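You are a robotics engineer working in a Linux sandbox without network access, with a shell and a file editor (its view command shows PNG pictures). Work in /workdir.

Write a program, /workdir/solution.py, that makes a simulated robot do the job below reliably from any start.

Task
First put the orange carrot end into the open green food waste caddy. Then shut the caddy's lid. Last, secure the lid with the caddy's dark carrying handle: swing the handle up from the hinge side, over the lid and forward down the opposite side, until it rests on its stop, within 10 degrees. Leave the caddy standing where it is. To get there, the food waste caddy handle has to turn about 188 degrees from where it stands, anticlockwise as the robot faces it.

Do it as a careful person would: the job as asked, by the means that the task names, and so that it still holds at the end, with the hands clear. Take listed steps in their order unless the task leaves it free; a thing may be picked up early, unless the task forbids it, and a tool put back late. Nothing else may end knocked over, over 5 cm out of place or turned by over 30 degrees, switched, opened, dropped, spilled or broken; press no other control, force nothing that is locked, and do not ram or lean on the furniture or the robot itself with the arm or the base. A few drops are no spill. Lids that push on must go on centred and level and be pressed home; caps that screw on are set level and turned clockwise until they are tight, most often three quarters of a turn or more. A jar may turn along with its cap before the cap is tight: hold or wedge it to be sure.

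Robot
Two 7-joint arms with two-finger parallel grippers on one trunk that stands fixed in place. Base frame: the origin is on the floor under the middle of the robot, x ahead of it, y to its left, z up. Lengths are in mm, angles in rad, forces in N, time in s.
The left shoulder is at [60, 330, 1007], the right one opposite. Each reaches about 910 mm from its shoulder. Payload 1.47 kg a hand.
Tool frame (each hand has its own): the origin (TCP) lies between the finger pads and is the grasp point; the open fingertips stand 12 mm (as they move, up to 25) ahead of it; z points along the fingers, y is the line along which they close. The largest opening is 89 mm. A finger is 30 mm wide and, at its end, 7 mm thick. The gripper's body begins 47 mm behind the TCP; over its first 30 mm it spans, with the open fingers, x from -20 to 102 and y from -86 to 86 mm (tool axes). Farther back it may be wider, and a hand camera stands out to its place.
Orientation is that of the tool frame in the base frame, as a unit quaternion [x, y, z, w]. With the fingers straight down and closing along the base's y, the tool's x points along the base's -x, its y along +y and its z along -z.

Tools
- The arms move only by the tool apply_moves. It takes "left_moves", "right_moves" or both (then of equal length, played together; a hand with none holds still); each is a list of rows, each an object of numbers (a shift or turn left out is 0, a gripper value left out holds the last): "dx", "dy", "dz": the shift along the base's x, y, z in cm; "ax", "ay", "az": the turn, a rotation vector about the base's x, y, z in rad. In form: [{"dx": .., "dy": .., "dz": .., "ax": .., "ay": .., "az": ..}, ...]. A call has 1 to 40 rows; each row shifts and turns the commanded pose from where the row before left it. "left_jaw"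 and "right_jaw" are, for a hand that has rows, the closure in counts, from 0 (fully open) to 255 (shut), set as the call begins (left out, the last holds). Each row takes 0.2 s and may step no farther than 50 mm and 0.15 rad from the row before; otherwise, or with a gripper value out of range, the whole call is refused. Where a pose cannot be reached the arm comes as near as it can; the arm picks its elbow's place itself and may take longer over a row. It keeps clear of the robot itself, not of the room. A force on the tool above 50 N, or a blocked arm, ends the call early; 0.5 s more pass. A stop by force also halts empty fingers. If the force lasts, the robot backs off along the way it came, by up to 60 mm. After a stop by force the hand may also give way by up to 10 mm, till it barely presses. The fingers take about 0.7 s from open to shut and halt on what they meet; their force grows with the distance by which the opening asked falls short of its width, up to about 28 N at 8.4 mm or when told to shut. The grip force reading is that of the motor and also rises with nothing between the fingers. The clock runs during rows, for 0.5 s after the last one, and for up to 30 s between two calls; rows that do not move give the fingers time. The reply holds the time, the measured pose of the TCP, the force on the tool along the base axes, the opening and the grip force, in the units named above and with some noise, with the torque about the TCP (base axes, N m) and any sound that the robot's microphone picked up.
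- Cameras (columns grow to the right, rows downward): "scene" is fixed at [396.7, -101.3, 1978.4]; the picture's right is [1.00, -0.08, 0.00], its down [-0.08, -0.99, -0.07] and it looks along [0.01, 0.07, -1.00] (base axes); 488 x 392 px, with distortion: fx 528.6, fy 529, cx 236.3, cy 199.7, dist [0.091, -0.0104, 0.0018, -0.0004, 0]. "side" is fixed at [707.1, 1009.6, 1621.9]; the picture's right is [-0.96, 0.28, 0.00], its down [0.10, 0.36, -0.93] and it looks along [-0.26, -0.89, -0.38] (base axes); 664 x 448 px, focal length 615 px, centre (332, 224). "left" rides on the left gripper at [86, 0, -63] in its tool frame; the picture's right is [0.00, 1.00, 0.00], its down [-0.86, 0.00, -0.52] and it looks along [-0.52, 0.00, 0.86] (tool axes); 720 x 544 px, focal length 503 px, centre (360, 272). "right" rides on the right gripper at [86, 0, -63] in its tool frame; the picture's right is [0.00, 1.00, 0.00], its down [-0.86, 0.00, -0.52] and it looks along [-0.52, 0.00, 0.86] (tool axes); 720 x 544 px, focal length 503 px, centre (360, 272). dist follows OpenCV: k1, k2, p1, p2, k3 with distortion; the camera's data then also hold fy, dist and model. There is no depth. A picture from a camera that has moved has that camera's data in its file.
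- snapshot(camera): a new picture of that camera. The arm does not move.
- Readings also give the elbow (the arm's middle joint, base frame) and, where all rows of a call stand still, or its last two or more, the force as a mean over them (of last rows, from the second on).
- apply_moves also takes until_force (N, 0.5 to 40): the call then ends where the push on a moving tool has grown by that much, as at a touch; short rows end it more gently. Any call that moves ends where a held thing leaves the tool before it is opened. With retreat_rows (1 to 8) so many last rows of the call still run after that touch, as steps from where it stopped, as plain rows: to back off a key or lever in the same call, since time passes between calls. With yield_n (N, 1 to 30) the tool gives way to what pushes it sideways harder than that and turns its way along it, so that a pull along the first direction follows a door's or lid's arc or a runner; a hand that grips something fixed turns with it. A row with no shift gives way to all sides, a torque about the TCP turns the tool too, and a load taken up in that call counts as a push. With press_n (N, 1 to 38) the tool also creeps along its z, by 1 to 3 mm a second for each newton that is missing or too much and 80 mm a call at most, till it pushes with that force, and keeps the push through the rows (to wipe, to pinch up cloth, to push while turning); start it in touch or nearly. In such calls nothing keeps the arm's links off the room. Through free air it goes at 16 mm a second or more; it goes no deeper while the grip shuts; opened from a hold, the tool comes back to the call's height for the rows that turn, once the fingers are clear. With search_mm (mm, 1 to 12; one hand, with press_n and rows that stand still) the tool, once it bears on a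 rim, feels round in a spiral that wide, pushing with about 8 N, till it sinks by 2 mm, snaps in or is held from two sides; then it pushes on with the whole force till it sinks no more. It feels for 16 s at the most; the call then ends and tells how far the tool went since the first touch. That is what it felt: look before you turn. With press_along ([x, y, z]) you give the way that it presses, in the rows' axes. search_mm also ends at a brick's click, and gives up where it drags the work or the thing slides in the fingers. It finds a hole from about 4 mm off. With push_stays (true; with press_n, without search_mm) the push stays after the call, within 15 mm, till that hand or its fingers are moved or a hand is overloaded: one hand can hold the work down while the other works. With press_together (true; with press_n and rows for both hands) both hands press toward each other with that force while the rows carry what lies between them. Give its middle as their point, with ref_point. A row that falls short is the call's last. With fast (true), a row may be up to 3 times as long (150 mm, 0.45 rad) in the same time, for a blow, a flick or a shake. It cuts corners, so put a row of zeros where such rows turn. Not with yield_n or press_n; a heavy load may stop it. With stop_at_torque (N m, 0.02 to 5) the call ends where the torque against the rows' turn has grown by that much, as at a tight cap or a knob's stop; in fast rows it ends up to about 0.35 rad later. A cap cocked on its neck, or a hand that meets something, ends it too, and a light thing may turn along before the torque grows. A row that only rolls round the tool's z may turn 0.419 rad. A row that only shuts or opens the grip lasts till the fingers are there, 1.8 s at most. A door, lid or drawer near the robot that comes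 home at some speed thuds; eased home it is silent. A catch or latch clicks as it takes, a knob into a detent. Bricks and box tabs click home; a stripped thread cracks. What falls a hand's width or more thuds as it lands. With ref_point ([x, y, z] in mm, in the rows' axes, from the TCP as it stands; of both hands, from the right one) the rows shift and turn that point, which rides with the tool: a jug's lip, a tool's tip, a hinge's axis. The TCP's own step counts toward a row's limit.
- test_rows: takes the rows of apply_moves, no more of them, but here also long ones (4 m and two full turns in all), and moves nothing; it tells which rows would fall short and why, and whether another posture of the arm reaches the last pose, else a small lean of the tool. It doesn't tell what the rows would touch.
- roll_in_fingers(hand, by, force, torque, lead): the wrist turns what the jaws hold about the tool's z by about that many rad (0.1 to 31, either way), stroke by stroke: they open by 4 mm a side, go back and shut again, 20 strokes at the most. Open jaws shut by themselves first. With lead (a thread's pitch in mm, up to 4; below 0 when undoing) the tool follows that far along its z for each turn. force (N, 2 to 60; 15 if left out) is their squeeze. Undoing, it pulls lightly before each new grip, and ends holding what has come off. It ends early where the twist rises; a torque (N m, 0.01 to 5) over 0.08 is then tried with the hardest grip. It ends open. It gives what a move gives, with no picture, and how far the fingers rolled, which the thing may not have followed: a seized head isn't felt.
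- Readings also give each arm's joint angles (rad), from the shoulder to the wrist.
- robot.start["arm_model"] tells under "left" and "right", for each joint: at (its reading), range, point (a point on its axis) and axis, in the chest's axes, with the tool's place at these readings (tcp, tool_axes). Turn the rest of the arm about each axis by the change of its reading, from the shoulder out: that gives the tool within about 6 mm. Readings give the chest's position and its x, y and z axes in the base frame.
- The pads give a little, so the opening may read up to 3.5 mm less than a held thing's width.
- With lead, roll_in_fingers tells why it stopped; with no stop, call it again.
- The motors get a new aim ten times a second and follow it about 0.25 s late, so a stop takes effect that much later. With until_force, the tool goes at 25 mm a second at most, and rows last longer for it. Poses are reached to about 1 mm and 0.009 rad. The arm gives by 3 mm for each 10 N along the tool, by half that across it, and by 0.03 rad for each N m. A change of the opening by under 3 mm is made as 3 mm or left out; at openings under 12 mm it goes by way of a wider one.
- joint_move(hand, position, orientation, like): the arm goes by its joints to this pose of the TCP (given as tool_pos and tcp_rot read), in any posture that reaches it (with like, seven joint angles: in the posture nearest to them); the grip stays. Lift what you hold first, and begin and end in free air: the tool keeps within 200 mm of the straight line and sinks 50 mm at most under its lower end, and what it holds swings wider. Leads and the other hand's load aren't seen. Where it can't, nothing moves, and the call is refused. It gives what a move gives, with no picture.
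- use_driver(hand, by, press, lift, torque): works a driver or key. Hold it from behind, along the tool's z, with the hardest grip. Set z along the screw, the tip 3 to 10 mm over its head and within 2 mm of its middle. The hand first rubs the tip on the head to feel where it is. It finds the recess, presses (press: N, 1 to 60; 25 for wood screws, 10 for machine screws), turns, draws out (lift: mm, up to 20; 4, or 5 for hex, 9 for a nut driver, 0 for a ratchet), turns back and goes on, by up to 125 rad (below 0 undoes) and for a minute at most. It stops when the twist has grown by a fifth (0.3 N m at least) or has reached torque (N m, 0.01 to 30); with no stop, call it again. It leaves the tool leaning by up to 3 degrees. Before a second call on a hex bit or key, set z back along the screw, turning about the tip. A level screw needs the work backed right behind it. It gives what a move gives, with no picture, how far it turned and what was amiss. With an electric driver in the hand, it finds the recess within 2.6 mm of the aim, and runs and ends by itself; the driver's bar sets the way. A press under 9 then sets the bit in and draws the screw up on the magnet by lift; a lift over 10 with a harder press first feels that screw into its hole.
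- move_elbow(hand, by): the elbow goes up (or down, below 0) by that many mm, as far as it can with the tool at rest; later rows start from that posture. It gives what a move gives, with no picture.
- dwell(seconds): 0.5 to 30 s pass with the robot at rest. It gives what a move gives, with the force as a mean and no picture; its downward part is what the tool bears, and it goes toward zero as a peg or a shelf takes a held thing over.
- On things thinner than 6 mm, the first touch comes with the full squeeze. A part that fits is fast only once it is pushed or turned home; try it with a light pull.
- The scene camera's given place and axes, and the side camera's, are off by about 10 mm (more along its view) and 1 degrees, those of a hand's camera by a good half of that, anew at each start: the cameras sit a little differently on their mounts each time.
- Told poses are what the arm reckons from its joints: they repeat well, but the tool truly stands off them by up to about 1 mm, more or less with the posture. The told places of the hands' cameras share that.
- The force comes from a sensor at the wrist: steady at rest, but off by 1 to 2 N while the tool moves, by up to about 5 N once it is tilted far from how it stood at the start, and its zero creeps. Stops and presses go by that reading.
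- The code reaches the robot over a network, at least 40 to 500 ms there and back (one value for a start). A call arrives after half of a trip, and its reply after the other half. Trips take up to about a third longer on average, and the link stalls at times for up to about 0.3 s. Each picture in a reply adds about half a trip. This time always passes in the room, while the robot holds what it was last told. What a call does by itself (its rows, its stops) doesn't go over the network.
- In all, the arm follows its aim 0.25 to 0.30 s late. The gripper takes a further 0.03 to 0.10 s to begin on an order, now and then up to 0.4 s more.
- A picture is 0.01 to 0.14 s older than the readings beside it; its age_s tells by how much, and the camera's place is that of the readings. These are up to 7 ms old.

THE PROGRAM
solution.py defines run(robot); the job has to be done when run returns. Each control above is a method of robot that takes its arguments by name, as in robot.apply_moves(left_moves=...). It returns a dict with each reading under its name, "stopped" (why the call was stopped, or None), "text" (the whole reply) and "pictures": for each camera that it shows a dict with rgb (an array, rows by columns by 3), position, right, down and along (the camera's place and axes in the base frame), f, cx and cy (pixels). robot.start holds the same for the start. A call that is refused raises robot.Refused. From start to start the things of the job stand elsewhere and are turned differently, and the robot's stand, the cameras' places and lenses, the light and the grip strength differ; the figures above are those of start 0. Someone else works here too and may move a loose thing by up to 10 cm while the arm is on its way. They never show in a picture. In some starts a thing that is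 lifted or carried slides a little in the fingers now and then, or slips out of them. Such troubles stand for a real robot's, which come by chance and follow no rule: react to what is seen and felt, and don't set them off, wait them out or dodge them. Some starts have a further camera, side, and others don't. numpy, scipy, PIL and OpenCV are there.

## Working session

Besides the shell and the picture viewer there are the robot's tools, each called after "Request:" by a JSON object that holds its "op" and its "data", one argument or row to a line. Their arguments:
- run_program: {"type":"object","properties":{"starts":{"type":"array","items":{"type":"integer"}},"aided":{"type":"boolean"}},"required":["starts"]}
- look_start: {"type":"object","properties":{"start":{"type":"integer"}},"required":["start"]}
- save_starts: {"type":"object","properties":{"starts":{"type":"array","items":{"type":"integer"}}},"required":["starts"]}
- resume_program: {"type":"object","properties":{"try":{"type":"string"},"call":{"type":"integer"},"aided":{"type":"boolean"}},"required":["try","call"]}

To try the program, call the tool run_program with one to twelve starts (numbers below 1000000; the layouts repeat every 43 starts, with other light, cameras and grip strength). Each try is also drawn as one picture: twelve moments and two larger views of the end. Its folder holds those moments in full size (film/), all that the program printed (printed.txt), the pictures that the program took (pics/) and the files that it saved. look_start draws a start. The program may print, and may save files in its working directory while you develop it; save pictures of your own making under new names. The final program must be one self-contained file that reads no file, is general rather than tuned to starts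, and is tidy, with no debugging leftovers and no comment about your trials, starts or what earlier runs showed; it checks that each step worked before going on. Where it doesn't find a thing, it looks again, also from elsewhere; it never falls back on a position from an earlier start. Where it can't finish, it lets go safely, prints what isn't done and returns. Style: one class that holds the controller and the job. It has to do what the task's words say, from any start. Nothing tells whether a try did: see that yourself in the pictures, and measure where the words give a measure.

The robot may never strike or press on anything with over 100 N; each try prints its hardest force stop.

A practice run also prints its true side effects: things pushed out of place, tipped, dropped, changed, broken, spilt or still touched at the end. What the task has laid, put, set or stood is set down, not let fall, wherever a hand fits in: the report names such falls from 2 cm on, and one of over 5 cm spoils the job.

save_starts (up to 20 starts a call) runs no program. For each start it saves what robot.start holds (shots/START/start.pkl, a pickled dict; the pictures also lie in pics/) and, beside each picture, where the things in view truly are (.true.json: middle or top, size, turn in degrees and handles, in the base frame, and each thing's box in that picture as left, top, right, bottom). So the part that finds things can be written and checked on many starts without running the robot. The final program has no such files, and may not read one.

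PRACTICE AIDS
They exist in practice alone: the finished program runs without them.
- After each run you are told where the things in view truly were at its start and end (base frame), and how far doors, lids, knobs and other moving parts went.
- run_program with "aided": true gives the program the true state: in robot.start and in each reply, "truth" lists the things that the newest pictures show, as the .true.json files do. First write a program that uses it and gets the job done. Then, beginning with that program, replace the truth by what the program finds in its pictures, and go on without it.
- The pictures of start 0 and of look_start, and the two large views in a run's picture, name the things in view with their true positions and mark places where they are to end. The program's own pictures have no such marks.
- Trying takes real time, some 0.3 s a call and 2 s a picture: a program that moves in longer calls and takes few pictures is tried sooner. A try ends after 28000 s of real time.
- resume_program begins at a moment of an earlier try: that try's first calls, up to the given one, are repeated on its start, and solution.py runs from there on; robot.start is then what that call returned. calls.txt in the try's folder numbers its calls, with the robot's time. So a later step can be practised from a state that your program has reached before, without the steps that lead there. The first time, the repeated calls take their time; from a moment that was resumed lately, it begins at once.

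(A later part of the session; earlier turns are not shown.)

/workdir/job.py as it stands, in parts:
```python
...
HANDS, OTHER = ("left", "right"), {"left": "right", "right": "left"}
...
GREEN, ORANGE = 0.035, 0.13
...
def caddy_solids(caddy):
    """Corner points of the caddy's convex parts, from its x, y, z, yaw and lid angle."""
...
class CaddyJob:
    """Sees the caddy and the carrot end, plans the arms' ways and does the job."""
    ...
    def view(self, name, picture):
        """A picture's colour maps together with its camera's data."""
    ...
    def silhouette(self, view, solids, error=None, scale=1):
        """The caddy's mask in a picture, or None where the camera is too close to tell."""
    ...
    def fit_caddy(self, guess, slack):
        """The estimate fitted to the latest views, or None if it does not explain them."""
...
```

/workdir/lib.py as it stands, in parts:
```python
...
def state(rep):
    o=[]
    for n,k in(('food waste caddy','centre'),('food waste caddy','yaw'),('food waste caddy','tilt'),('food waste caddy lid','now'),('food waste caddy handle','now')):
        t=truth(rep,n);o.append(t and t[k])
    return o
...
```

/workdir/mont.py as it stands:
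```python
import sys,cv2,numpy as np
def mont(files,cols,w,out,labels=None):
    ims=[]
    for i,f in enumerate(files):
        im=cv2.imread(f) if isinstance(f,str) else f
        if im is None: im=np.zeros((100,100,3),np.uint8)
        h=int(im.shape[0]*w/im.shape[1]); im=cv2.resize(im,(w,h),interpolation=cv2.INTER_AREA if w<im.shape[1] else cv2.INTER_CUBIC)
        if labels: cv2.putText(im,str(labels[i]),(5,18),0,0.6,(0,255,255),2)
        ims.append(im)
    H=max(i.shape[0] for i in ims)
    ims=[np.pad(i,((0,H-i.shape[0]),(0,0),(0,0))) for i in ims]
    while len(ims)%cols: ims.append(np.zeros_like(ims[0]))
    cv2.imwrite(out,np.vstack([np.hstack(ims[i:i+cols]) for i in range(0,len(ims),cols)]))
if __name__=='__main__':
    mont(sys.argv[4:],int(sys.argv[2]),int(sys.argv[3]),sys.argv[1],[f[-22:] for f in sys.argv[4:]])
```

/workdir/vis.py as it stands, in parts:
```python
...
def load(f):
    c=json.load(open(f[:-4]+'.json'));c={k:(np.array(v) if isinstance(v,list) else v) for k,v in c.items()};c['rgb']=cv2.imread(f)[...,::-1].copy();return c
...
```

Request:
{"op": "run_program", "data": {
  "starts": [12,13,15,16,17,18,20,21],
  "aided": true
}}

```text
start 12: the program ran to its end; ended at 283 s after 108 calls; force stops 0; side effects: none; picture: runs/024_start12/film.png
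truly, at the start (base frame, mm): carrot end middle [646.0, 270.0, 912.0], turned 76.0 degrees; food waste caddy middle [513.0, 11.0, 994.0], turned 161.0 degrees; food waste caddy lid middle [470.0, -112.0, 1179.0], turned to 108.0 degrees (shut 0.0, open 108.0); food waste caddy handle middle [482.0, -77.0, 1053.0], turned to -94.0 degrees (shut -94.0, open 94.0); spray bottle trigger middle [493.0, -318.0, 1125.0], turned to -0.0 degrees (shut 0.0, open 20.0); limescale spray trigger middle [608.0, -316.0, 1125.0], turned to -0.0 degrees (shut 0.0, open 20.0); spray bottle middle [523.0, -339.0, 1035.0], turned -35.0 degrees; limescale spray middle [636.0, -339.0, 1035.0], turned -39.0 degrees
truly, at the end (base frame, mm): food waste caddy middle [513.0, 11.0, 994.0], turned 161.0 degrees; food waste caddy lid middle [513.0, 11.0, 1095.0], turned to -0.0 degrees (shut 0.0, open 108.0); food waste caddy handle middle [543.0, 99.0, 1053.0], turned to 94.0 degrees (shut -94.0, open 94.0); spray bottle trigger middle [493.0, -318.0, 1125.0], turned to -0.0 degrees (shut 0.0, open 20.0); spray bottle middle [523.0, -339.0, 1035.0], turned -35.0 degrees; limescale spray trigger middle [608.0, -316.0, 1125.0], turned to -0.0 degrees (shut 0.0, open 20.0)
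truly, parts that move: food waste caddy lid turns from 0 (shut) to 108 (open) degrees: 108 at the start, -0 to 108 on the way, -0 at the end; food waste caddy handle turns from -94 (shut) to 94 (open) degrees: -94 at the start, -94 to 94 on the way, 94 at the end; spray bottle trigger turns from 0 (shut) to 20 (open) degrees: -0 at the start, -0 to -0 on the way, -0 at the end; limescale spray trigger turns from 0 (shut) to 20 (open) degrees: -0 at the start, -0 to -0 on the way, -0 at the end; top kitchen unit drawer slides from 0 (shut) to 460 (open) mm: 0 at the start, 0 to 0 on the way, 0 at the end; second kitchen unit drawer slides from 0 (shut) to 460 (open) mm: 0 at the start, 0 to 0 on the way, 0 at the end

start 13: the program ran to its end; ended at 271 s after 106 calls; force stops 0; side effects: none; picture: runs/024_start13/film.png
truly, at the start (base frame, mm): carrot end middle [685.0, 207.0, 912.0], turned -68.0 degrees; food waste caddy middle [588.0, 54.0, 994.0], turned -41.0 degrees; food waste caddy lid middle [674.0, 152.0, 1179.0], turned to 108.0 degrees (shut 0.0, open 108.0); food waste caddy handle middle [650.0, 125.0, 1053.0], turned to -94.0 degrees (shut -94.0, open 94.0); spray bottle trigger middle [458.0, -354.0, 1125.0], turned to -0.0 degrees (shut 0.0, open 20.0); limescale spray trigger middle [573.0, -352.0, 1125.0], turned to -0.0 degrees (shut 0.0, open 20.0); spray bottle middle [488.0, -375.0, 1035.0], turned -35.0 degrees; limescale spray middle [601.0, -375.0, 1035.0], turned -39.0 degrees
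truly, at the end (base frame, mm): food waste caddy middle [589.0, 56.0, 994.0], turned -43.0 degrees; food waste caddy lid middle [588.0, 55.0, 1095.0], turned to -0.0 degrees (shut 0.0, open 108.0); food waste caddy handle middle [526.0, -13.0, 1053.0], turned to 94.0 degrees (shut -94.0, open 94.0); spray bottle trigger middle [458.0, -354.0, 1125.0], turned to -0.0 degrees (shut 0.0, open 20.0); limescale spray trigger middle [573.0, -352.0, 1125.0], turned to -0.0 degrees (shut 0.0, open 20.0); spray bottle middle [488.0, -375.0, 1035.0], turned -35.0 degrees; limescale spray middle [601.0, -375.0, 1035.0], turned -39.0 degrees
truly, parts that move: food waste caddy lid turns from 0 (shut) to 108 (open) degrees: 108 at the start, -0 to 108 on the way, -0 at the end; food waste caddy handle turns from -94 (shut) to 94 (open) degrees: -94 at the start, -94 to 94 on the way, 94 at the end; spray bottle trigger turns from 0 (shut) to 20 (open) degrees: -0 at the start, -0 to -0 on the way, -0 at the end; limescale spray trigger turns from 0 (shut) to 20 (open) degrees: -0 at the start, -0 to -0 on the way, -0 at the end; top kitchen unit drawer slides from 0 (shut) to 460 (open) mm: 0 at the start, 0 to 0 on the way, 0 at the end

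start 15: the program ran to its end; ended at 297 s after 130 calls; force stops 0; side effects: none; picture: runs/024_start15/film.png
truly, at the start (base frame, mm): carrot end middle [741.0, 110.0, 912.0], turned -55.0 degrees; food waste caddy middle [627.0, -71.0, 994.0], turned 93.0 degrees; food waste caddy lid middle [497.0, -78.0, 1179.0], turned to 108.0 degrees (shut 0.0, open 108.0); food waste caddy handle middle [533.0, -76.0, 1053.0], turned to -94.0 degrees (shut -94.0, open 94.0)
truly, at the end (base frame, mm): food waste caddy middle [625.0, -72.0, 994.0], turned 93.0 degrees; food waste caddy lid middle [626.0, -72.0, 1095.0], turned to -0.0 degrees (shut 0.0, open 108.0); food waste caddy handle middle [531.0, -78.0, 1053.0], turned to -94.0 degrees (shut -94.0, open 94.0)
truly, parts that move: food waste caddy lid turns from 0 (shut) to 108 (open) degrees: 108 at the start, -0 to 108 on the way, -0 at the end; food waste caddy handle turns from -94 (shut) to 94 (open) degrees: -94 at the start, -94 to -94 on the way, -94 at the end; top kitchen unit drawer slides from 0 (shut) to 460 (open) mm: 0 at the start, 0 to 0 on the way, 0 at the end; kettle switch turns from 0 (shut) to 14 (open) degrees: 0 at the start, 0 to 0 on the way, 0 at the end; second kitchen unit drawer slides from 0 (shut) to 460 (open) mm: 0 at the start, 0 to 0 on the way, 0 at the end; limescale spray trigger turns from 0 (shut) to 20 (open) degrees: -0 at the start, -0 to -0 on the way, -0 at the end; spray bottle trigger turns from 0 (shut) to 20 (open) degrees: -0 at the start, -0 to -0 on the way, -0 at the end

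start 16: the program ran to its end; ended at 243 s after 111 calls; force stops 0; side effects: none; picture: runs/024_start16/film.png
truly, at the start (base frame, mm): carrot end middle [744.0, 113.0, 912.0], turned 51.0 degrees; food waste caddy middle [576.0, 71.0, 994.0], turned 144.0 degrees; food waste caddy lid middle [499.0, -35.0, 1179.0], turned to 108.0 degrees (shut 0.0, open 108.0); food waste caddy handle middle [521.0, -5.0, 1053.0], turned to -94.0 degrees (shut -94.0, open 94.0); spray bottle trigger middle [458.0, -354.0, 1125.0], turned to -0.0 degrees (shut 0.0, open 20.0); limescale spray trigger middle [573.0, -352.0, 1125.0], turned to -0.0 degrees (shut 0.0, open 20.0); spray bottle middle [488.0, -375.0, 1035.0], turned -35.0 degrees; limescale spray middle [601.0, -375.0, 1035.0], turned -39.0 degrees
truly, at the end (base frame, mm): food waste caddy middle [574.0, 69.0, 994.0], turned 145.0 degrees; food waste caddy lid middle [575.0, 70.0, 1095.0], turned to -0.0 degrees (shut 0.0, open 108.0); food waste caddy handle middle [628.0, 146.0, 1053.0], turned to 94.0 degrees (shut -94.0, open 94.0); spray bottle trigger middle [458.0, -354.0, 1125.0], turned to -0.0 degrees (shut 0.0, open 20.0); limescale spray trigger middle [573.0, -352.0, 1125.0], turned to -0.0 degrees (shut 0.0, open 20.0); spray bottle middle [488.0, -375.0, 1035.0], turned -35.0 degrees; limescale spray middle [601.0, -375.0, 1035.0], turned -39.0 degrees
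truly, parts that move: food waste caddy lid turns from 0 (shut) to 108 (open) degrees: 108 at the start, -0 to 108 on the way, -0 at the end; food waste caddy handle turns from -94 (shut) to 94 (open) degrees: -94 at the start, -94 to 94 on the way, 94 at the end; spray bottle trigger turns from 0 (shut) to 20 (open) degrees: -0 at the start, -0 to -0 on the way, -0 at the end; limescale spray trigger turns from 0 (shut) to 20 (open) degrees: -0 at the start, -0 to -0 on the way, -0 at the end; top kitchen unit drawer slides from 0 (shut) to 460 (open) mm: 0 at the start, 0 to 0 on the way, 0 at the end

start 17: the program ran to its end; ended at 256 s after 109 calls; force stops 0; side effects: none; picture: runs/024_start17/film.png
truly, at the start (base frame, mm): carrot end middle [537.0, 216.0, 912.0], turned 107.0 degrees; food waste caddy middle [611.0, -122.0, 994.0], turned 129.0 degrees; food waste caddy lid middle [510.0, -205.0, 1179.0], turned to 108.0 degrees (shut 0.0, open 108.0); food waste caddy handle middle [539.0, -182.0, 1053.0], turned to -94.0 degrees (shut -94.0, open 94.0)
truly, at the end (base frame, mm): food waste caddy middle [611.0, -125.0, 994.0], turned 130.0 degrees; food waste caddy lid middle [611.0, -125.0, 1095.0], turned to -0.0 degrees (shut 0.0, open 108.0); food waste caddy handle middle [683.0, -65.0, 1053.0], turned to 94.0 degrees (shut -94.0, open 94.0)
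truly, parts that move: food waste caddy lid turns from 0 (shut) to 108 (open) degrees: 108 at the start, -0 to 108 on the way, -0 at the end; food waste caddy handle turns from -94 (shut) to 94 (open) degrees: -94 at the start, -94 to 94 on the way, 94 at the end; top kitchen unit drawer slides from 0 (shut) to 460 (open) mm: 0 at the start, 0 to 0 on the way, 0 at the end; second kitchen unit drawer slides from 0 (shut) to 460 (open) mm: 0 at the start, 0 to 0 on the way, 0 at the end; limescale spray trigger turns from 0 (shut) to 20 (open) degrees: -0 at the start, -0 to -0 on the way, -0 at the end; spray bottle trigger turns from 0 (shut) to 20 (open) degrees: -0 at the start, -0 to -0 on the way, -0 at the end

start 18: the program ran to its end; ended at 236 s after 102 calls; force stops 0; side effects: none; picture: runs/024_start18/film.png
truly, at the start (base frame, mm): carrot end middle [466.0, 217.0, 912.0], turned -38.0 degrees; food waste caddy middle [548.0, -227.0, 994.0], turned -101.0 degrees; food waste caddy lid middle [676.0, -252.0, 1179.0], turned to 108.0 degrees (shut 0.0, open 108.0); food waste caddy handle middle [640.0, -245.0, 1053.0], turned to -94.0 degrees (shut -94.0, open 94.0)
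truly, at the end (base frame, mm): food waste caddy middle [550.0, -227.0, 994.0], turned -100.0 degrees; food waste caddy lid middle [549.0, -227.0, 1095.0], turned to -0.0 degrees (shut 0.0, open 108.0); food waste caddy handle middle [458.0, -210.0, 1053.0], turned to 94.0 degrees (shut -94.0, open 94.0)
truly, parts that move: food waste caddy lid turns from 0 (shut) to 108 (open) degrees: 108 at the start, -0 to 108 on the way, -0 at the end; food waste caddy handle turns from -94 (shut) to 94 (open) degrees: -94 at the start, -94 to 94 on the way, 94 at the end; limescale spray trigger turns from 0 (shut) to 20 (open) degrees: -0 at the start, -0 to -0 on the way, -0 at the end; top kitchen unit drawer slides from 0 (shut) to 460 (open) mm: 0 at the start, 0 to 0 on the way, 0 at the end; second kitchen unit drawer slides from 0 (shut) to 460 (open) mm: 0 at the start, 0 to 0 on the way, 0 at the end; spray bottle trigger turns from 0 (shut) to 20 (open) degrees: -0 at the start, -0 to -0 on the way, -0 at the end; pan cupboard door turns from 0 (shut) to 108 (open) degrees: 0 at the start, 0 to 0 on the way, 0 at the end

start 20: the program ran to its end; ended at 255 s after 103 calls; force stops 0; side effects: none; picture: runs/024_start20/film.png
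truly, at the start (base frame, mm): carrot end middle [636.0, 233.0, 912.0], turned -145.0 degrees; food waste caddy middle [710.0, -124.0, 994.0], turned 129.0 degrees; food waste caddy lid middle [609.0, -207.0, 1179.0], turned to 108.0 degrees (shut 0.0, open 108.0); food waste caddy handle middle [637.0, -183.0, 1053.0], turned to -94.0 degrees (shut -94.0, open 94.0)
truly, at the end (base frame, mm): carrot end middle [721.0, -162.0, 916.0], turned 149.0 degrees; food waste caddy middle [709.0, -127.0, 994.0], turned 130.0 degrees; food waste caddy lid middle [710.0, -127.0, 1095.0], turned to -0.0 degrees (shut 0.0, open 108.0); food waste caddy handle middle [781.0, -67.0, 1053.0], turned to 94.0 degrees (shut -94.0, open 94.0)
truly, parts that move: food waste caddy lid turns from 0 (shut) to 108 (open) degrees: 108 at the start, -0 to 108 on the way, -0 at the end; food waste caddy handle turns from -94 (shut) to 94 (open) degrees: -94 at the start, -94 to 94 on the way, 94 at the end; top kitchen unit drawer slides from 0 (shut) to 460 (open) mm: 0 at the start, 0 to 0 on the way, 0 at the end; second kitchen unit drawer slides from 0 (shut) to 460 (open) mm: 0 at the start, 0 to 0 on the way, 0 at the end; limescale spray trigger turns from 0 (shut) to 20 (open) degrees: -0 at the start, -0 to -0 on the way, -0 at the end; spray bottle trigger turns from 0 (shut) to 20 (open) degrees: -0 at the start, -0 to -0 on the way, -0 at the end

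start 21: the program ran to its end; ended at 261 s after 114 calls; force stops 0; side effects: none; picture: runs/024_start21/film.png
truly, at the start (base frame, mm): carrot end middle [658.0, 214.0, 912.0], turned -11.0 degrees; food waste caddy middle [452.0, -59.0, 994.0], turned -167.0 degrees; food waste caddy lid middle [481.0, -186.0, 1179.0], turned to 108.0 degrees (shut 0.0, open 108.0); food waste caddy handle middle [472.0, -150.0, 1053.0], turned to -94.0 degrees (shut -94.0, open 94.0); spray bottle trigger middle [529.0, -283.0, 1125.0], turned to -0.0 degrees (shut 0.0, open 20.0); spray bottle middle [559.0, -304.0, 1035.0], turned -35.0 degrees; limescale spray trigger middle [643.0, -281.0, 1125.0], turned to -0.0 degrees (shut 0.0, open 20.0); limescale spray middle [672.0, -304.0, 1035.0], turned -39.0 degrees
truly, at the end (base frame, mm): food waste caddy middle [455.0, -60.0, 994.0], turned -166.0 degrees; food waste caddy lid middle [455.0, -59.0, 1095.0], turned to -0.0 degrees (shut 0.0, open 108.0); food waste caddy handle middle [432.0, 31.0, 1053.0], turned to 94.0 degrees (shut -94.0, open 94.0); spray bottle trigger middle [529.0, -283.0, 1125.0], turned to -0.0 degrees (shut 0.0, open 20.0); spray bottle middle [559.0, -304.0, 1035.0], turned -35.0 degrees; limescale spray trigger middle [643.0, -281.0, 1125.0], turned to -0.0 degrees (shut 0.0, open 20.0)
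truly, parts that move: food waste caddy lid turns from 0 (shut) to 108 (open) degrees: 108 at the start, -0 to 108 on the way, -0 at the end; food waste caddy handle turns from -94 (shut) to 94 (open) degrees: -94 at the start, -94 to 94 on the way, 94 at the end; spray bottle trigger turns from 0 (shut) to 20 (open) degrees: -0 at the start, -0 to -0 on the way, -0 at the end; limescale spray trigger turns from 0 (shut) to 20 (open) degrees: -0 at the start, -0 to -0 on the way, -0 at the end; second kitchen unit drawer slides from 0 (shut) to 460 (open) mm: 0 at the start, 0 to 0 on the way, 0 at the end; pan cupboard door turns from 0 (shut) to 108 (open) degrees: 0 at the start, 0 to 0 on the way, 0 at the end
```

```bash
cd /workdir; python rep.py 024 | cut -c1-200; tail -32 runs/024_start15/dev.txt | cut -c1-230
```

```text
== runs/024_start12 63
[  21.6] spot_carrot True [644.09 274.49 908.67] | T [646.0, 270.0, 912.0] (0.0s)
[  21.6] best_plan pick_path right cost 4.7 fault 0.24 v [ 3.17 -1.    0.38] q [-1.61 -1.68  1.06  0.98  1.38  1.09  0.66] (3.1s)
    78 apply_moves 10 ['heard: click'] 1127.9 [2.7, -0.5, 8.0]
[ 203.0] move left False miss [-0.4  -0.54 -6.18] F [ 0.1  0.5 -0.1] w 0.0 stop None [] (0.0s)
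[ 263.6] measure_handle -5.796049806784012 (0.0s)
== runs/024_start13 65
[  20.5] spot_carrot True [684.46 202.36 917.82] | T [685.0, 207.0, 912.0] (0.0s)
[  20.5] best_plan pick_path left cost 2.9 fault 0.17 v [ 1.85 -0.46  0.2 ] q [-0.33  0.41  0.43  1.45  0.29  1.18 -1.34] (2.8s)
[  20.5] best_plan pick_path right cost 28.6 fault 4.74 v [ 2.8 -1.   0.2] q [ 1.29  1.27 -1.08  0.55  0.06  1.21  1.31] (2.9s)
[  53.3] best_plan pick_path left cost 3.6 fault 0.20 v [ 1.85 -0.52  0.2 ] q [-0.42  0.41  0.5   1.51  0.33  1.13 -1.39] (4.2s)
    79 apply_moves 10 ['heard: click'] 1128.9 [-0.2, -0.2, 9.2]
[ 200.7] move left False miss [ 0.44  0.87 -7.69] F [ 0.1  0.  -0.5] w 0.0 stop None [] (0.0s)
[ 258.4] measure_handle None (0.0s)
[ 264.4] measure_handle -4.988235294117631 (0.0s)
== runs/024_start15 79
[  19.2] best_plan pick_path right cost 9.1 fault 0.57 v [-3.57 -1.    0.5 ] q [ 1.2   1.32 -1.4   0.65  0.41  1.15  1.14] (3.1s)
    90 apply_moves 10 ['heard: click'] 1129.5 [-1.1, -0.4, 6.0]
[ 186.8] move right False miss [ 1.14  0.59 -7.26] F [ 0.  0. -1.] w 0.0 stop None [] (0.0s)
[ 215.0] look ('left',) False o [624.96 -71.15 902.27] yaw 363.6 lid 0.2 sd [0.67 0.66 0.71] | T [625.0, -72.0, 994.0] yaw 93.0 lid -0.0 h -94.0 (2.0s)
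[ 233.6] look ('left',) False o [624.96 -71.15 902.27] yaw 363.6 lid 0.2 sd [0.67 0.66 0.71] | T [625.0, -72.0, 994.0] yaw 93.0 lid -0.0 h -94.0 (2.0s)
[ 251.2] look ('left',) False o [624.96 -71.15 902.27] yaw 363.6 lid 0.2 sd [0.67 0.66 0.71] | T [625.0, -72.0, 994.0] yaw 93.0 lid -0.0 h -94.0 (2.0s)
[ 268.9] look ('left',) False o [624.96 -71.15 902.27] yaw 363.6 lid 0.2 sd [0.67 0.66 0.71] | T [625.0, -72.0, 994.0] yaw 93.0 lid -0.0 h -94.0 (2.0s)
   HOP 125 crowd [-1.85 -3.81 -3.83 -3.86 -3.88 -3.91 -3.93 -3.96] dq 0.47
[ 286.9] hop_along left False dq 0.47 STOP None (0.0s)
   HOP 126 crowd [-2.02 -3.96 -3.96 -3.96 -3.95 -3.95 -3.95 -3.95] dq 0.47
[ 288.4] hop_along left False dq 0.47 STOP None (0.0s)
   HOP 127 crowd [-2.02 -3.95 -3.95 -3.95 -3.95 -3.95 -3.95 -3.95] dq 0.47
[ 289.8] hop_along left False dq 0.47 STOP None (0.0s)
   HOP 128 crowd [-2.02 -3.95 -3.95 -3.95 -3.95 -3.95 -3.95 -3.95] dq 0.47
[ 291.2] hop_along left False dq 0.47 STOP None (0.0s)
Stopped, as the handle does not reach its stop. Not done: swing the handle onto its stop
== runs/024_start16 65
[  15.6] spot_carrot True [738.33 117.3  913.42] | T [744.0, 113.0, 912.0] (0.0s)
[  15.6] best_plan pick_path right cost 35.1 fault 7.71 v [1.35 0.61 0.32] q [ 0.62  1.26 -1.6   0.42  2.02  1.59  2.07] (2.9s)
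[  37.1] best_plan pick_path left cost 2.0 fault 0.29 v [ 1.66 -0.39  0.2 ] q [ 0.24  0.9  -0.32  0.63  0.63  1.58 -1.41] (2.8s)
    83 apply_moves 16 ['heard: click'] 1128.3 [-0.1, -0.5, 16.2]
[ 175.4] move left False miss [  0.16  -0.88 -12.6 ] F [-0.1 -0.3  0.7] w 0.0 stop None [] (0.0s)
[ 230.4] measure_handle -4.097358121330709 (0.0s)
== runs/024_start17 62
[  17.5] spot_carrot True [534.08 219.03 910.1 ] | T [537.0, 216.0, 912.0] (0.0s)
   MOVED 64 apply_moves food waste caddy [611.0, -122.0, 994.0] 129.0 -> [611.0, -124.0, 994.0] 130.0
    80 apply_moves 16 ['heard: click'] 1129.8 [2.2, 1.1, 16.0]
[ 184.0] move right False miss [ -0.07   0.03 -16.13] F [ 0.  -0.1  0. ] w 0.0 stop None [] (0.0s)
   POSTURE off [ 0.17  0.   -0.17  0.    0.   -0.01 -0.01]
[ 246.8] measure_handle -4.7411545623835964 (0.0s)
== runs/024_start18 60
[  15.8] spot_carrot True [470.07 211.   902.9 ] | T [466.0, 217.0, 912.0] (0.0s)
    75 apply_moves 10 ['heard: click'] 1126.1 [-1.3, -0.4, 9.6]
[ 162.2] move right False miss [-0.04 -0.41 -6.24] F [-0.1  0.  -0.3] w 0.0 stop None [] (0.0s)
[ 163.3] best_plan <lambda> left cost 2.7 fault 0.26 v [-0.79  0.21 -0.07  2.31 -0.    2.03] q [-0.52  0.58  1.17  1.86  2.2   0.44  1.93] (22.3s)
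[ 231.3] measure_handle -2.5497185741088 (0.0s)
== runs/024_start20 61
[  17.8] spot_carrot True [638.39 244.21 913.13] | T [636.0, 233.0, 912.0] (0.0s)
   MOVED 61 apply_moves food waste caddy [710.0, -124.0, 994.0] 129.0 -> [710.0, -126.0, 994.0] 130.0
    77 apply_moves 16 ['heard: click'] 1129.0 [-0.1, -0.1, 15.5]
[ 185.3] move right False miss [  0.72  -0.52 -18.8 ] F [-0.8 -0.5 -0.3] w 0.0 stop None [] (0.0s)
[ 238.6] measure_handle -4.1078787878787715 (0.0s)
== runs/024_start21 73
[  17.3] spot_carrot True [660.53 217.91 914.66] | T [658.0, 214.0, 912.0] (0.0s)
   REFUSED joint_move it found no way there; nothing moved
[  40.5] move left False miss [ 16.66 -27.45  -4.42] F [ 0.1 -0.1  0.1] w 88.8 stop None [] (0.0s)
    84 apply_moves 10 ['heard: click'] 1126.1 [0.0, 0.4, 6.3]
   MOVED 101 apply_moves food waste caddy [453.0, -60.0, 994.0] -167.0 -> [455.0, -60.0, 994.0] -166.0
   POSTURE off [-0.1  -0.08  0.07  0.01  0.16 -0.03 -0.12]
[ 247.0] measure_handle -4.495190457868393 (0.0s)
[ 176.3] adapt ok (0.2s)
[ 180.7] move right True miss [-0.16  0.29  0.49] F [-0.2  0.2 -0.1] w 0.0 stop None [] (0.0s)
    90 apply_moves 10 ['heard: click'] 1129.5 [-1.1, -0.4, 6.0]
[ 186.8] move right False miss [ 1.14  0.59 -7.26] F [ 0.  0. -1.] w 0.0 stop None [] (0.0s)
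[ 187.9] look ('right',) True o [624.96 -71.15 902.27] yaw 363.6 lid 0.2 sd [0.67 0.66 0.71] | T [625.0, -72.0, 994.0] yaw 93.0 lid -0.0 h -94.0 (0.3s)
[ 187.9] press_lid True (2.0s)
Done: shut the lid
[ 187.9] best_plan <lambda> left cost 0.6 fault 0.41 v [ 0.6  -0.76 -0.07  1.84  0.35  1.59] q [-0.1   0.1   0.09  1.92  1.15  1.57 -0.56] (12.0s)
   HOP 96 crowd [-2.52 -4.14 -4.08 -4.01 -3.94 -3.86 -3.79 -3.72] dq 0.16
[ 205.5] hop_along right True dq 0.01  (0.0s)
[ 213.8] hop_along left True dq 0.02  (0.0s)
[ 215.0] look ('left',) False o [624.96 -71.15 902.27] yaw 363.6 lid 0.2 sd [0.67 0.66 0.71] | T [625.0, -72.0, 994.0] yaw 93.0 lid -0.0 h -94.0 (2.0s)
[ 215.0] best_plan <lambda> left cost 0.5 fault 0.36 v [ 0.53 -0.72 -0.07  1.84  0.35  1.49] q [-0.09  0.1   0.08  1.92  1.14  1.57 -0.56] (11.3s)
[ 232.4] hop_along left True dq 0.00  (0.0s)
[ 233.6] look ('left',) False o [624.96 -71.15 902.27] yaw 363.6 lid 0.2 sd [0.67 0.66 0.71] | T [625.0, -72.0, 994.0] yaw 93.0 lid -0.0 h -94.0 (2.0s)
[ 233.6] best_plan <lambda> left cost 0.5 fault 0.37 v [ 0.63 -0.69 -0.07  1.85  0.35  1.38] q [-0.09  0.11  0.07  1.92  1.15  1.58 -0.56] (11.1s)
[ 250.1] hop_along left True dq 0.00  (0.0s)
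[ 251.2] look ('left',) False o [624.96 -71.15 902.27] yaw 363.6 lid 0.2 sd [0.67 0.66 0.71] | T [625.0, -72.0, 994.0] yaw 93.0 lid -0.0 h -94.0 (2.0s)
[ 251.2] best_plan <lambda> left cost 0.5 fault 0.46 v [ 0.31 -0.88 -0.07  1.84  0.35  1.55] q [-0.09  0.11  0.07  1.92  1.15  1.58 -0.56] (11.1s)
[ 267.7] hop_along left True dq 0.00  (0.0s)
[ 268.9] look ('left',) False o [624.96 -71.15 902.27] yaw 363.6 lid 0.2 sd [0.67 0.66 0.71] | T [625.0, -72.0, 994.0] yaw 93.0 lid -0.0 h -94.0 (2.0s)
[ 268.9] best_plan <lambda> left cost 0.6 fault 0.39 v [ 0.62 -0.47 -0.07  1.73  0.29  1.78] q [ 0.37  0.02 -0.41  2.08  1.27  1.52 -0.6 ] (12.2s)
   HOP 125 crowd [-1.85 -3.81 -3.83 -3.86 -3.88 -3.91 -3.93 -3.96] dq 0.47
[ 286.9] hop_along left False dq 0.47 STOP None (0.0s)
   HOP 126 crowd [-2.02 -3.96 -3.96 -3.96 -3.95 -3.95 -3.95 -3.95] dq 0.47
[ 288.4] hop_along left False dq 0.47 STOP None (0.0s)
   HOP 127 crowd [-2.02 -3.95 -3.95 -3.95 -3.95 -3.95 -3.95 -3.95] dq 0.47
[ 289.8] hop_along left False dq 0.47 STOP None (0.0s)
   HOP 128 crowd [-2.02 -3.95 -3.95 -3.95 -3.95 -3.95 -3.95 -3.95] dq 0.47
[ 291.2] hop_along left False dq 0.47 STOP None (0.0s)
Stopped, as the handle does not reach its stop. Not done: swing the handle onto its stop
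[ 296.6] hop_along left True dq 0.01  (0.0s)
```

View /workdir/runs/024_start15/film.png

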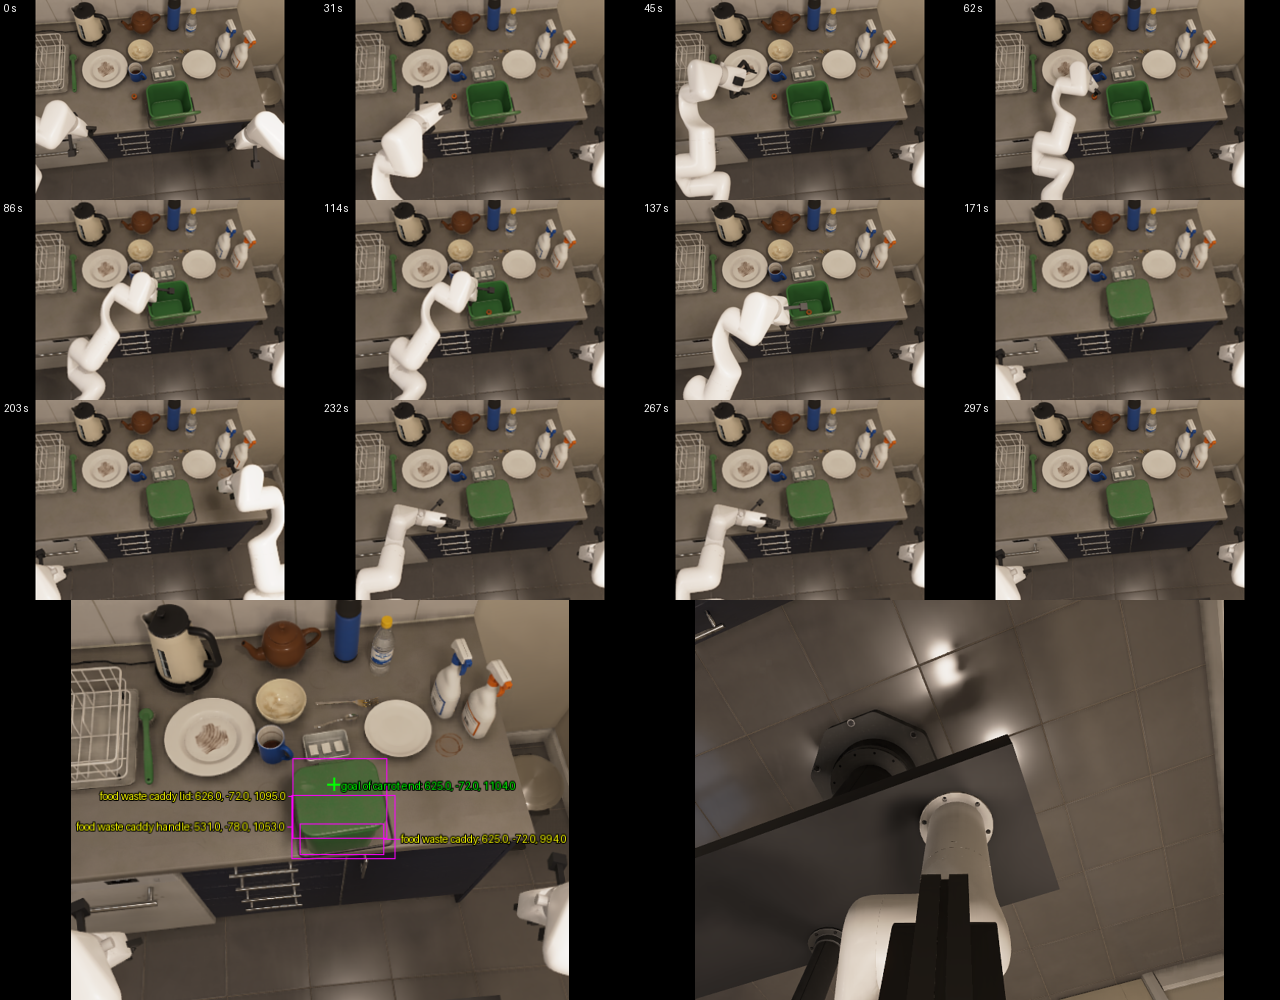

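```bash
cd /workdir; cat > lk.py <<'E'
# replay one look: python lk.py run clock
from job import *
import pickle,glob,sys,vis
from mont import mont
np.set_printoptions(precision=3,suppress=True,linewidth=220)
def at(run,clock):
    st,log=pickle.load(open(f'runs/{run}/log.pkl','rb'));files=sorted(glob.glob(f'runs/{run}/pics/*.png'))
    names={f.split('_')[-1][:-4] for f in files};st['pictures']={n:0 for n in('scene','side','left','right') if n in names or n in HANDS}
    j=CaddyJob(Record(start=st));files=[f for f in files if not f.split('/')[-1].startswith('000')];k=0;out=[]
    for i,(n,a,r,est,h) in enumerate(log):
        if n!='snapshot':
            if out:break
            j.state=r;continue
        if abs(j.state['clock']-clock)<.06:j.estimate=est.copy();out.append((a['camera'],vis.load(files[k])))
        k+=1
    j.covariance=np.diag(np.r_[[.7,.7,.7,.004,.004],np.tile([1.5,1.5,2,.002,.002,.002],len(j.slots))]**2);j.surveyed={'left'}
    return j,out
if __name__=='__main__':
    j,P=at(sys.argv[1],float(sys.argv[2]));print(j.estimate[5:].reshape(-1,6));ims=[]
    j.views=[j.view(n,p) for n,p in P];print(j.fit_caddy(j.estimate[:5],[4,4,0,.04,.05]) is not None)
    for v,(n,p) in zip(j.views,P):
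        im=p['rgb'][...,::-1].copy();mask=j.silhouette(v,caddy_solids(j.estimate[:5]));im2=im.copy()
        green=cv2.morphologyEx(np.uint8(v.green>GREEN),cv2.MORPH_OPEN,np.ones((3,3)));im2[green>0]=(0,255,0);im2[np.isnan(v.green)]//=3
        if mask is not None:
            labels=cv2.connectedComponents(green)[1];near=np.isin(labels,labels[(green&mask)>0]);beyond=cv2.distanceTransform(1-mask,cv2.DIST_L2,3)>2+0.008*np.sqrt(mask.sum())
            print(n,'filled',(green&mask).sum()/max(1,mask[np.isfinite(v.green)].sum()),'stray',(near&beyond).sum()/mask.sum(),mask.sum())
            for m in(im,im2):cv2.drawContours(m,cv2.findContours(mask,cv2.RETR_LIST,cv2.CHAIN_APPROX_NONE)[0],-1,(255,0,255),1)
        ims+=[im,im2]
    mont(ims,2,600,'view/a.png')
E
python lk.py 024_start15 215.0; cp view/a.png view/b.png; python lk.py 023_start3 218.8
```

```text
[[ -2.565 -14.606 -17.811  -0.009   0.009  -0.015]
 [  4.388  -8.082   2.791   0.011   0.011  -0.007]
 [  4.705  -3.857  -4.331   0.001  -0.001  -0.005]
 [  0.774  -2.821  11.211   0.005  -0.008  -0.01 ]]
False
scene filled 0.9773435287453979 stray 0.0 7062
side filled 0.9842210959166109 stray 0.0035861145644066174 20914
left filled 0.8272792919878416 stray 0.0402875039884461 59547
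[[ 0.321  0.78  -3.765  0.016  0.022 -0.009]
 [ 0.144  0.514  1.256 -0.013 -0.011 -0.008]
 [-2.922  1.815 -1.43   0.004  0.007  0.002]
 [-2.281 -4.701  4.2   -0.004  0.003  0.002]]
False
scene filled 0.9563063063063063 stray 0.0 8880
side filled 0.9658044717229285 stray 0.0 11405
left filled 0.8654265458940208 stray 0.01959855969898207 80261
```

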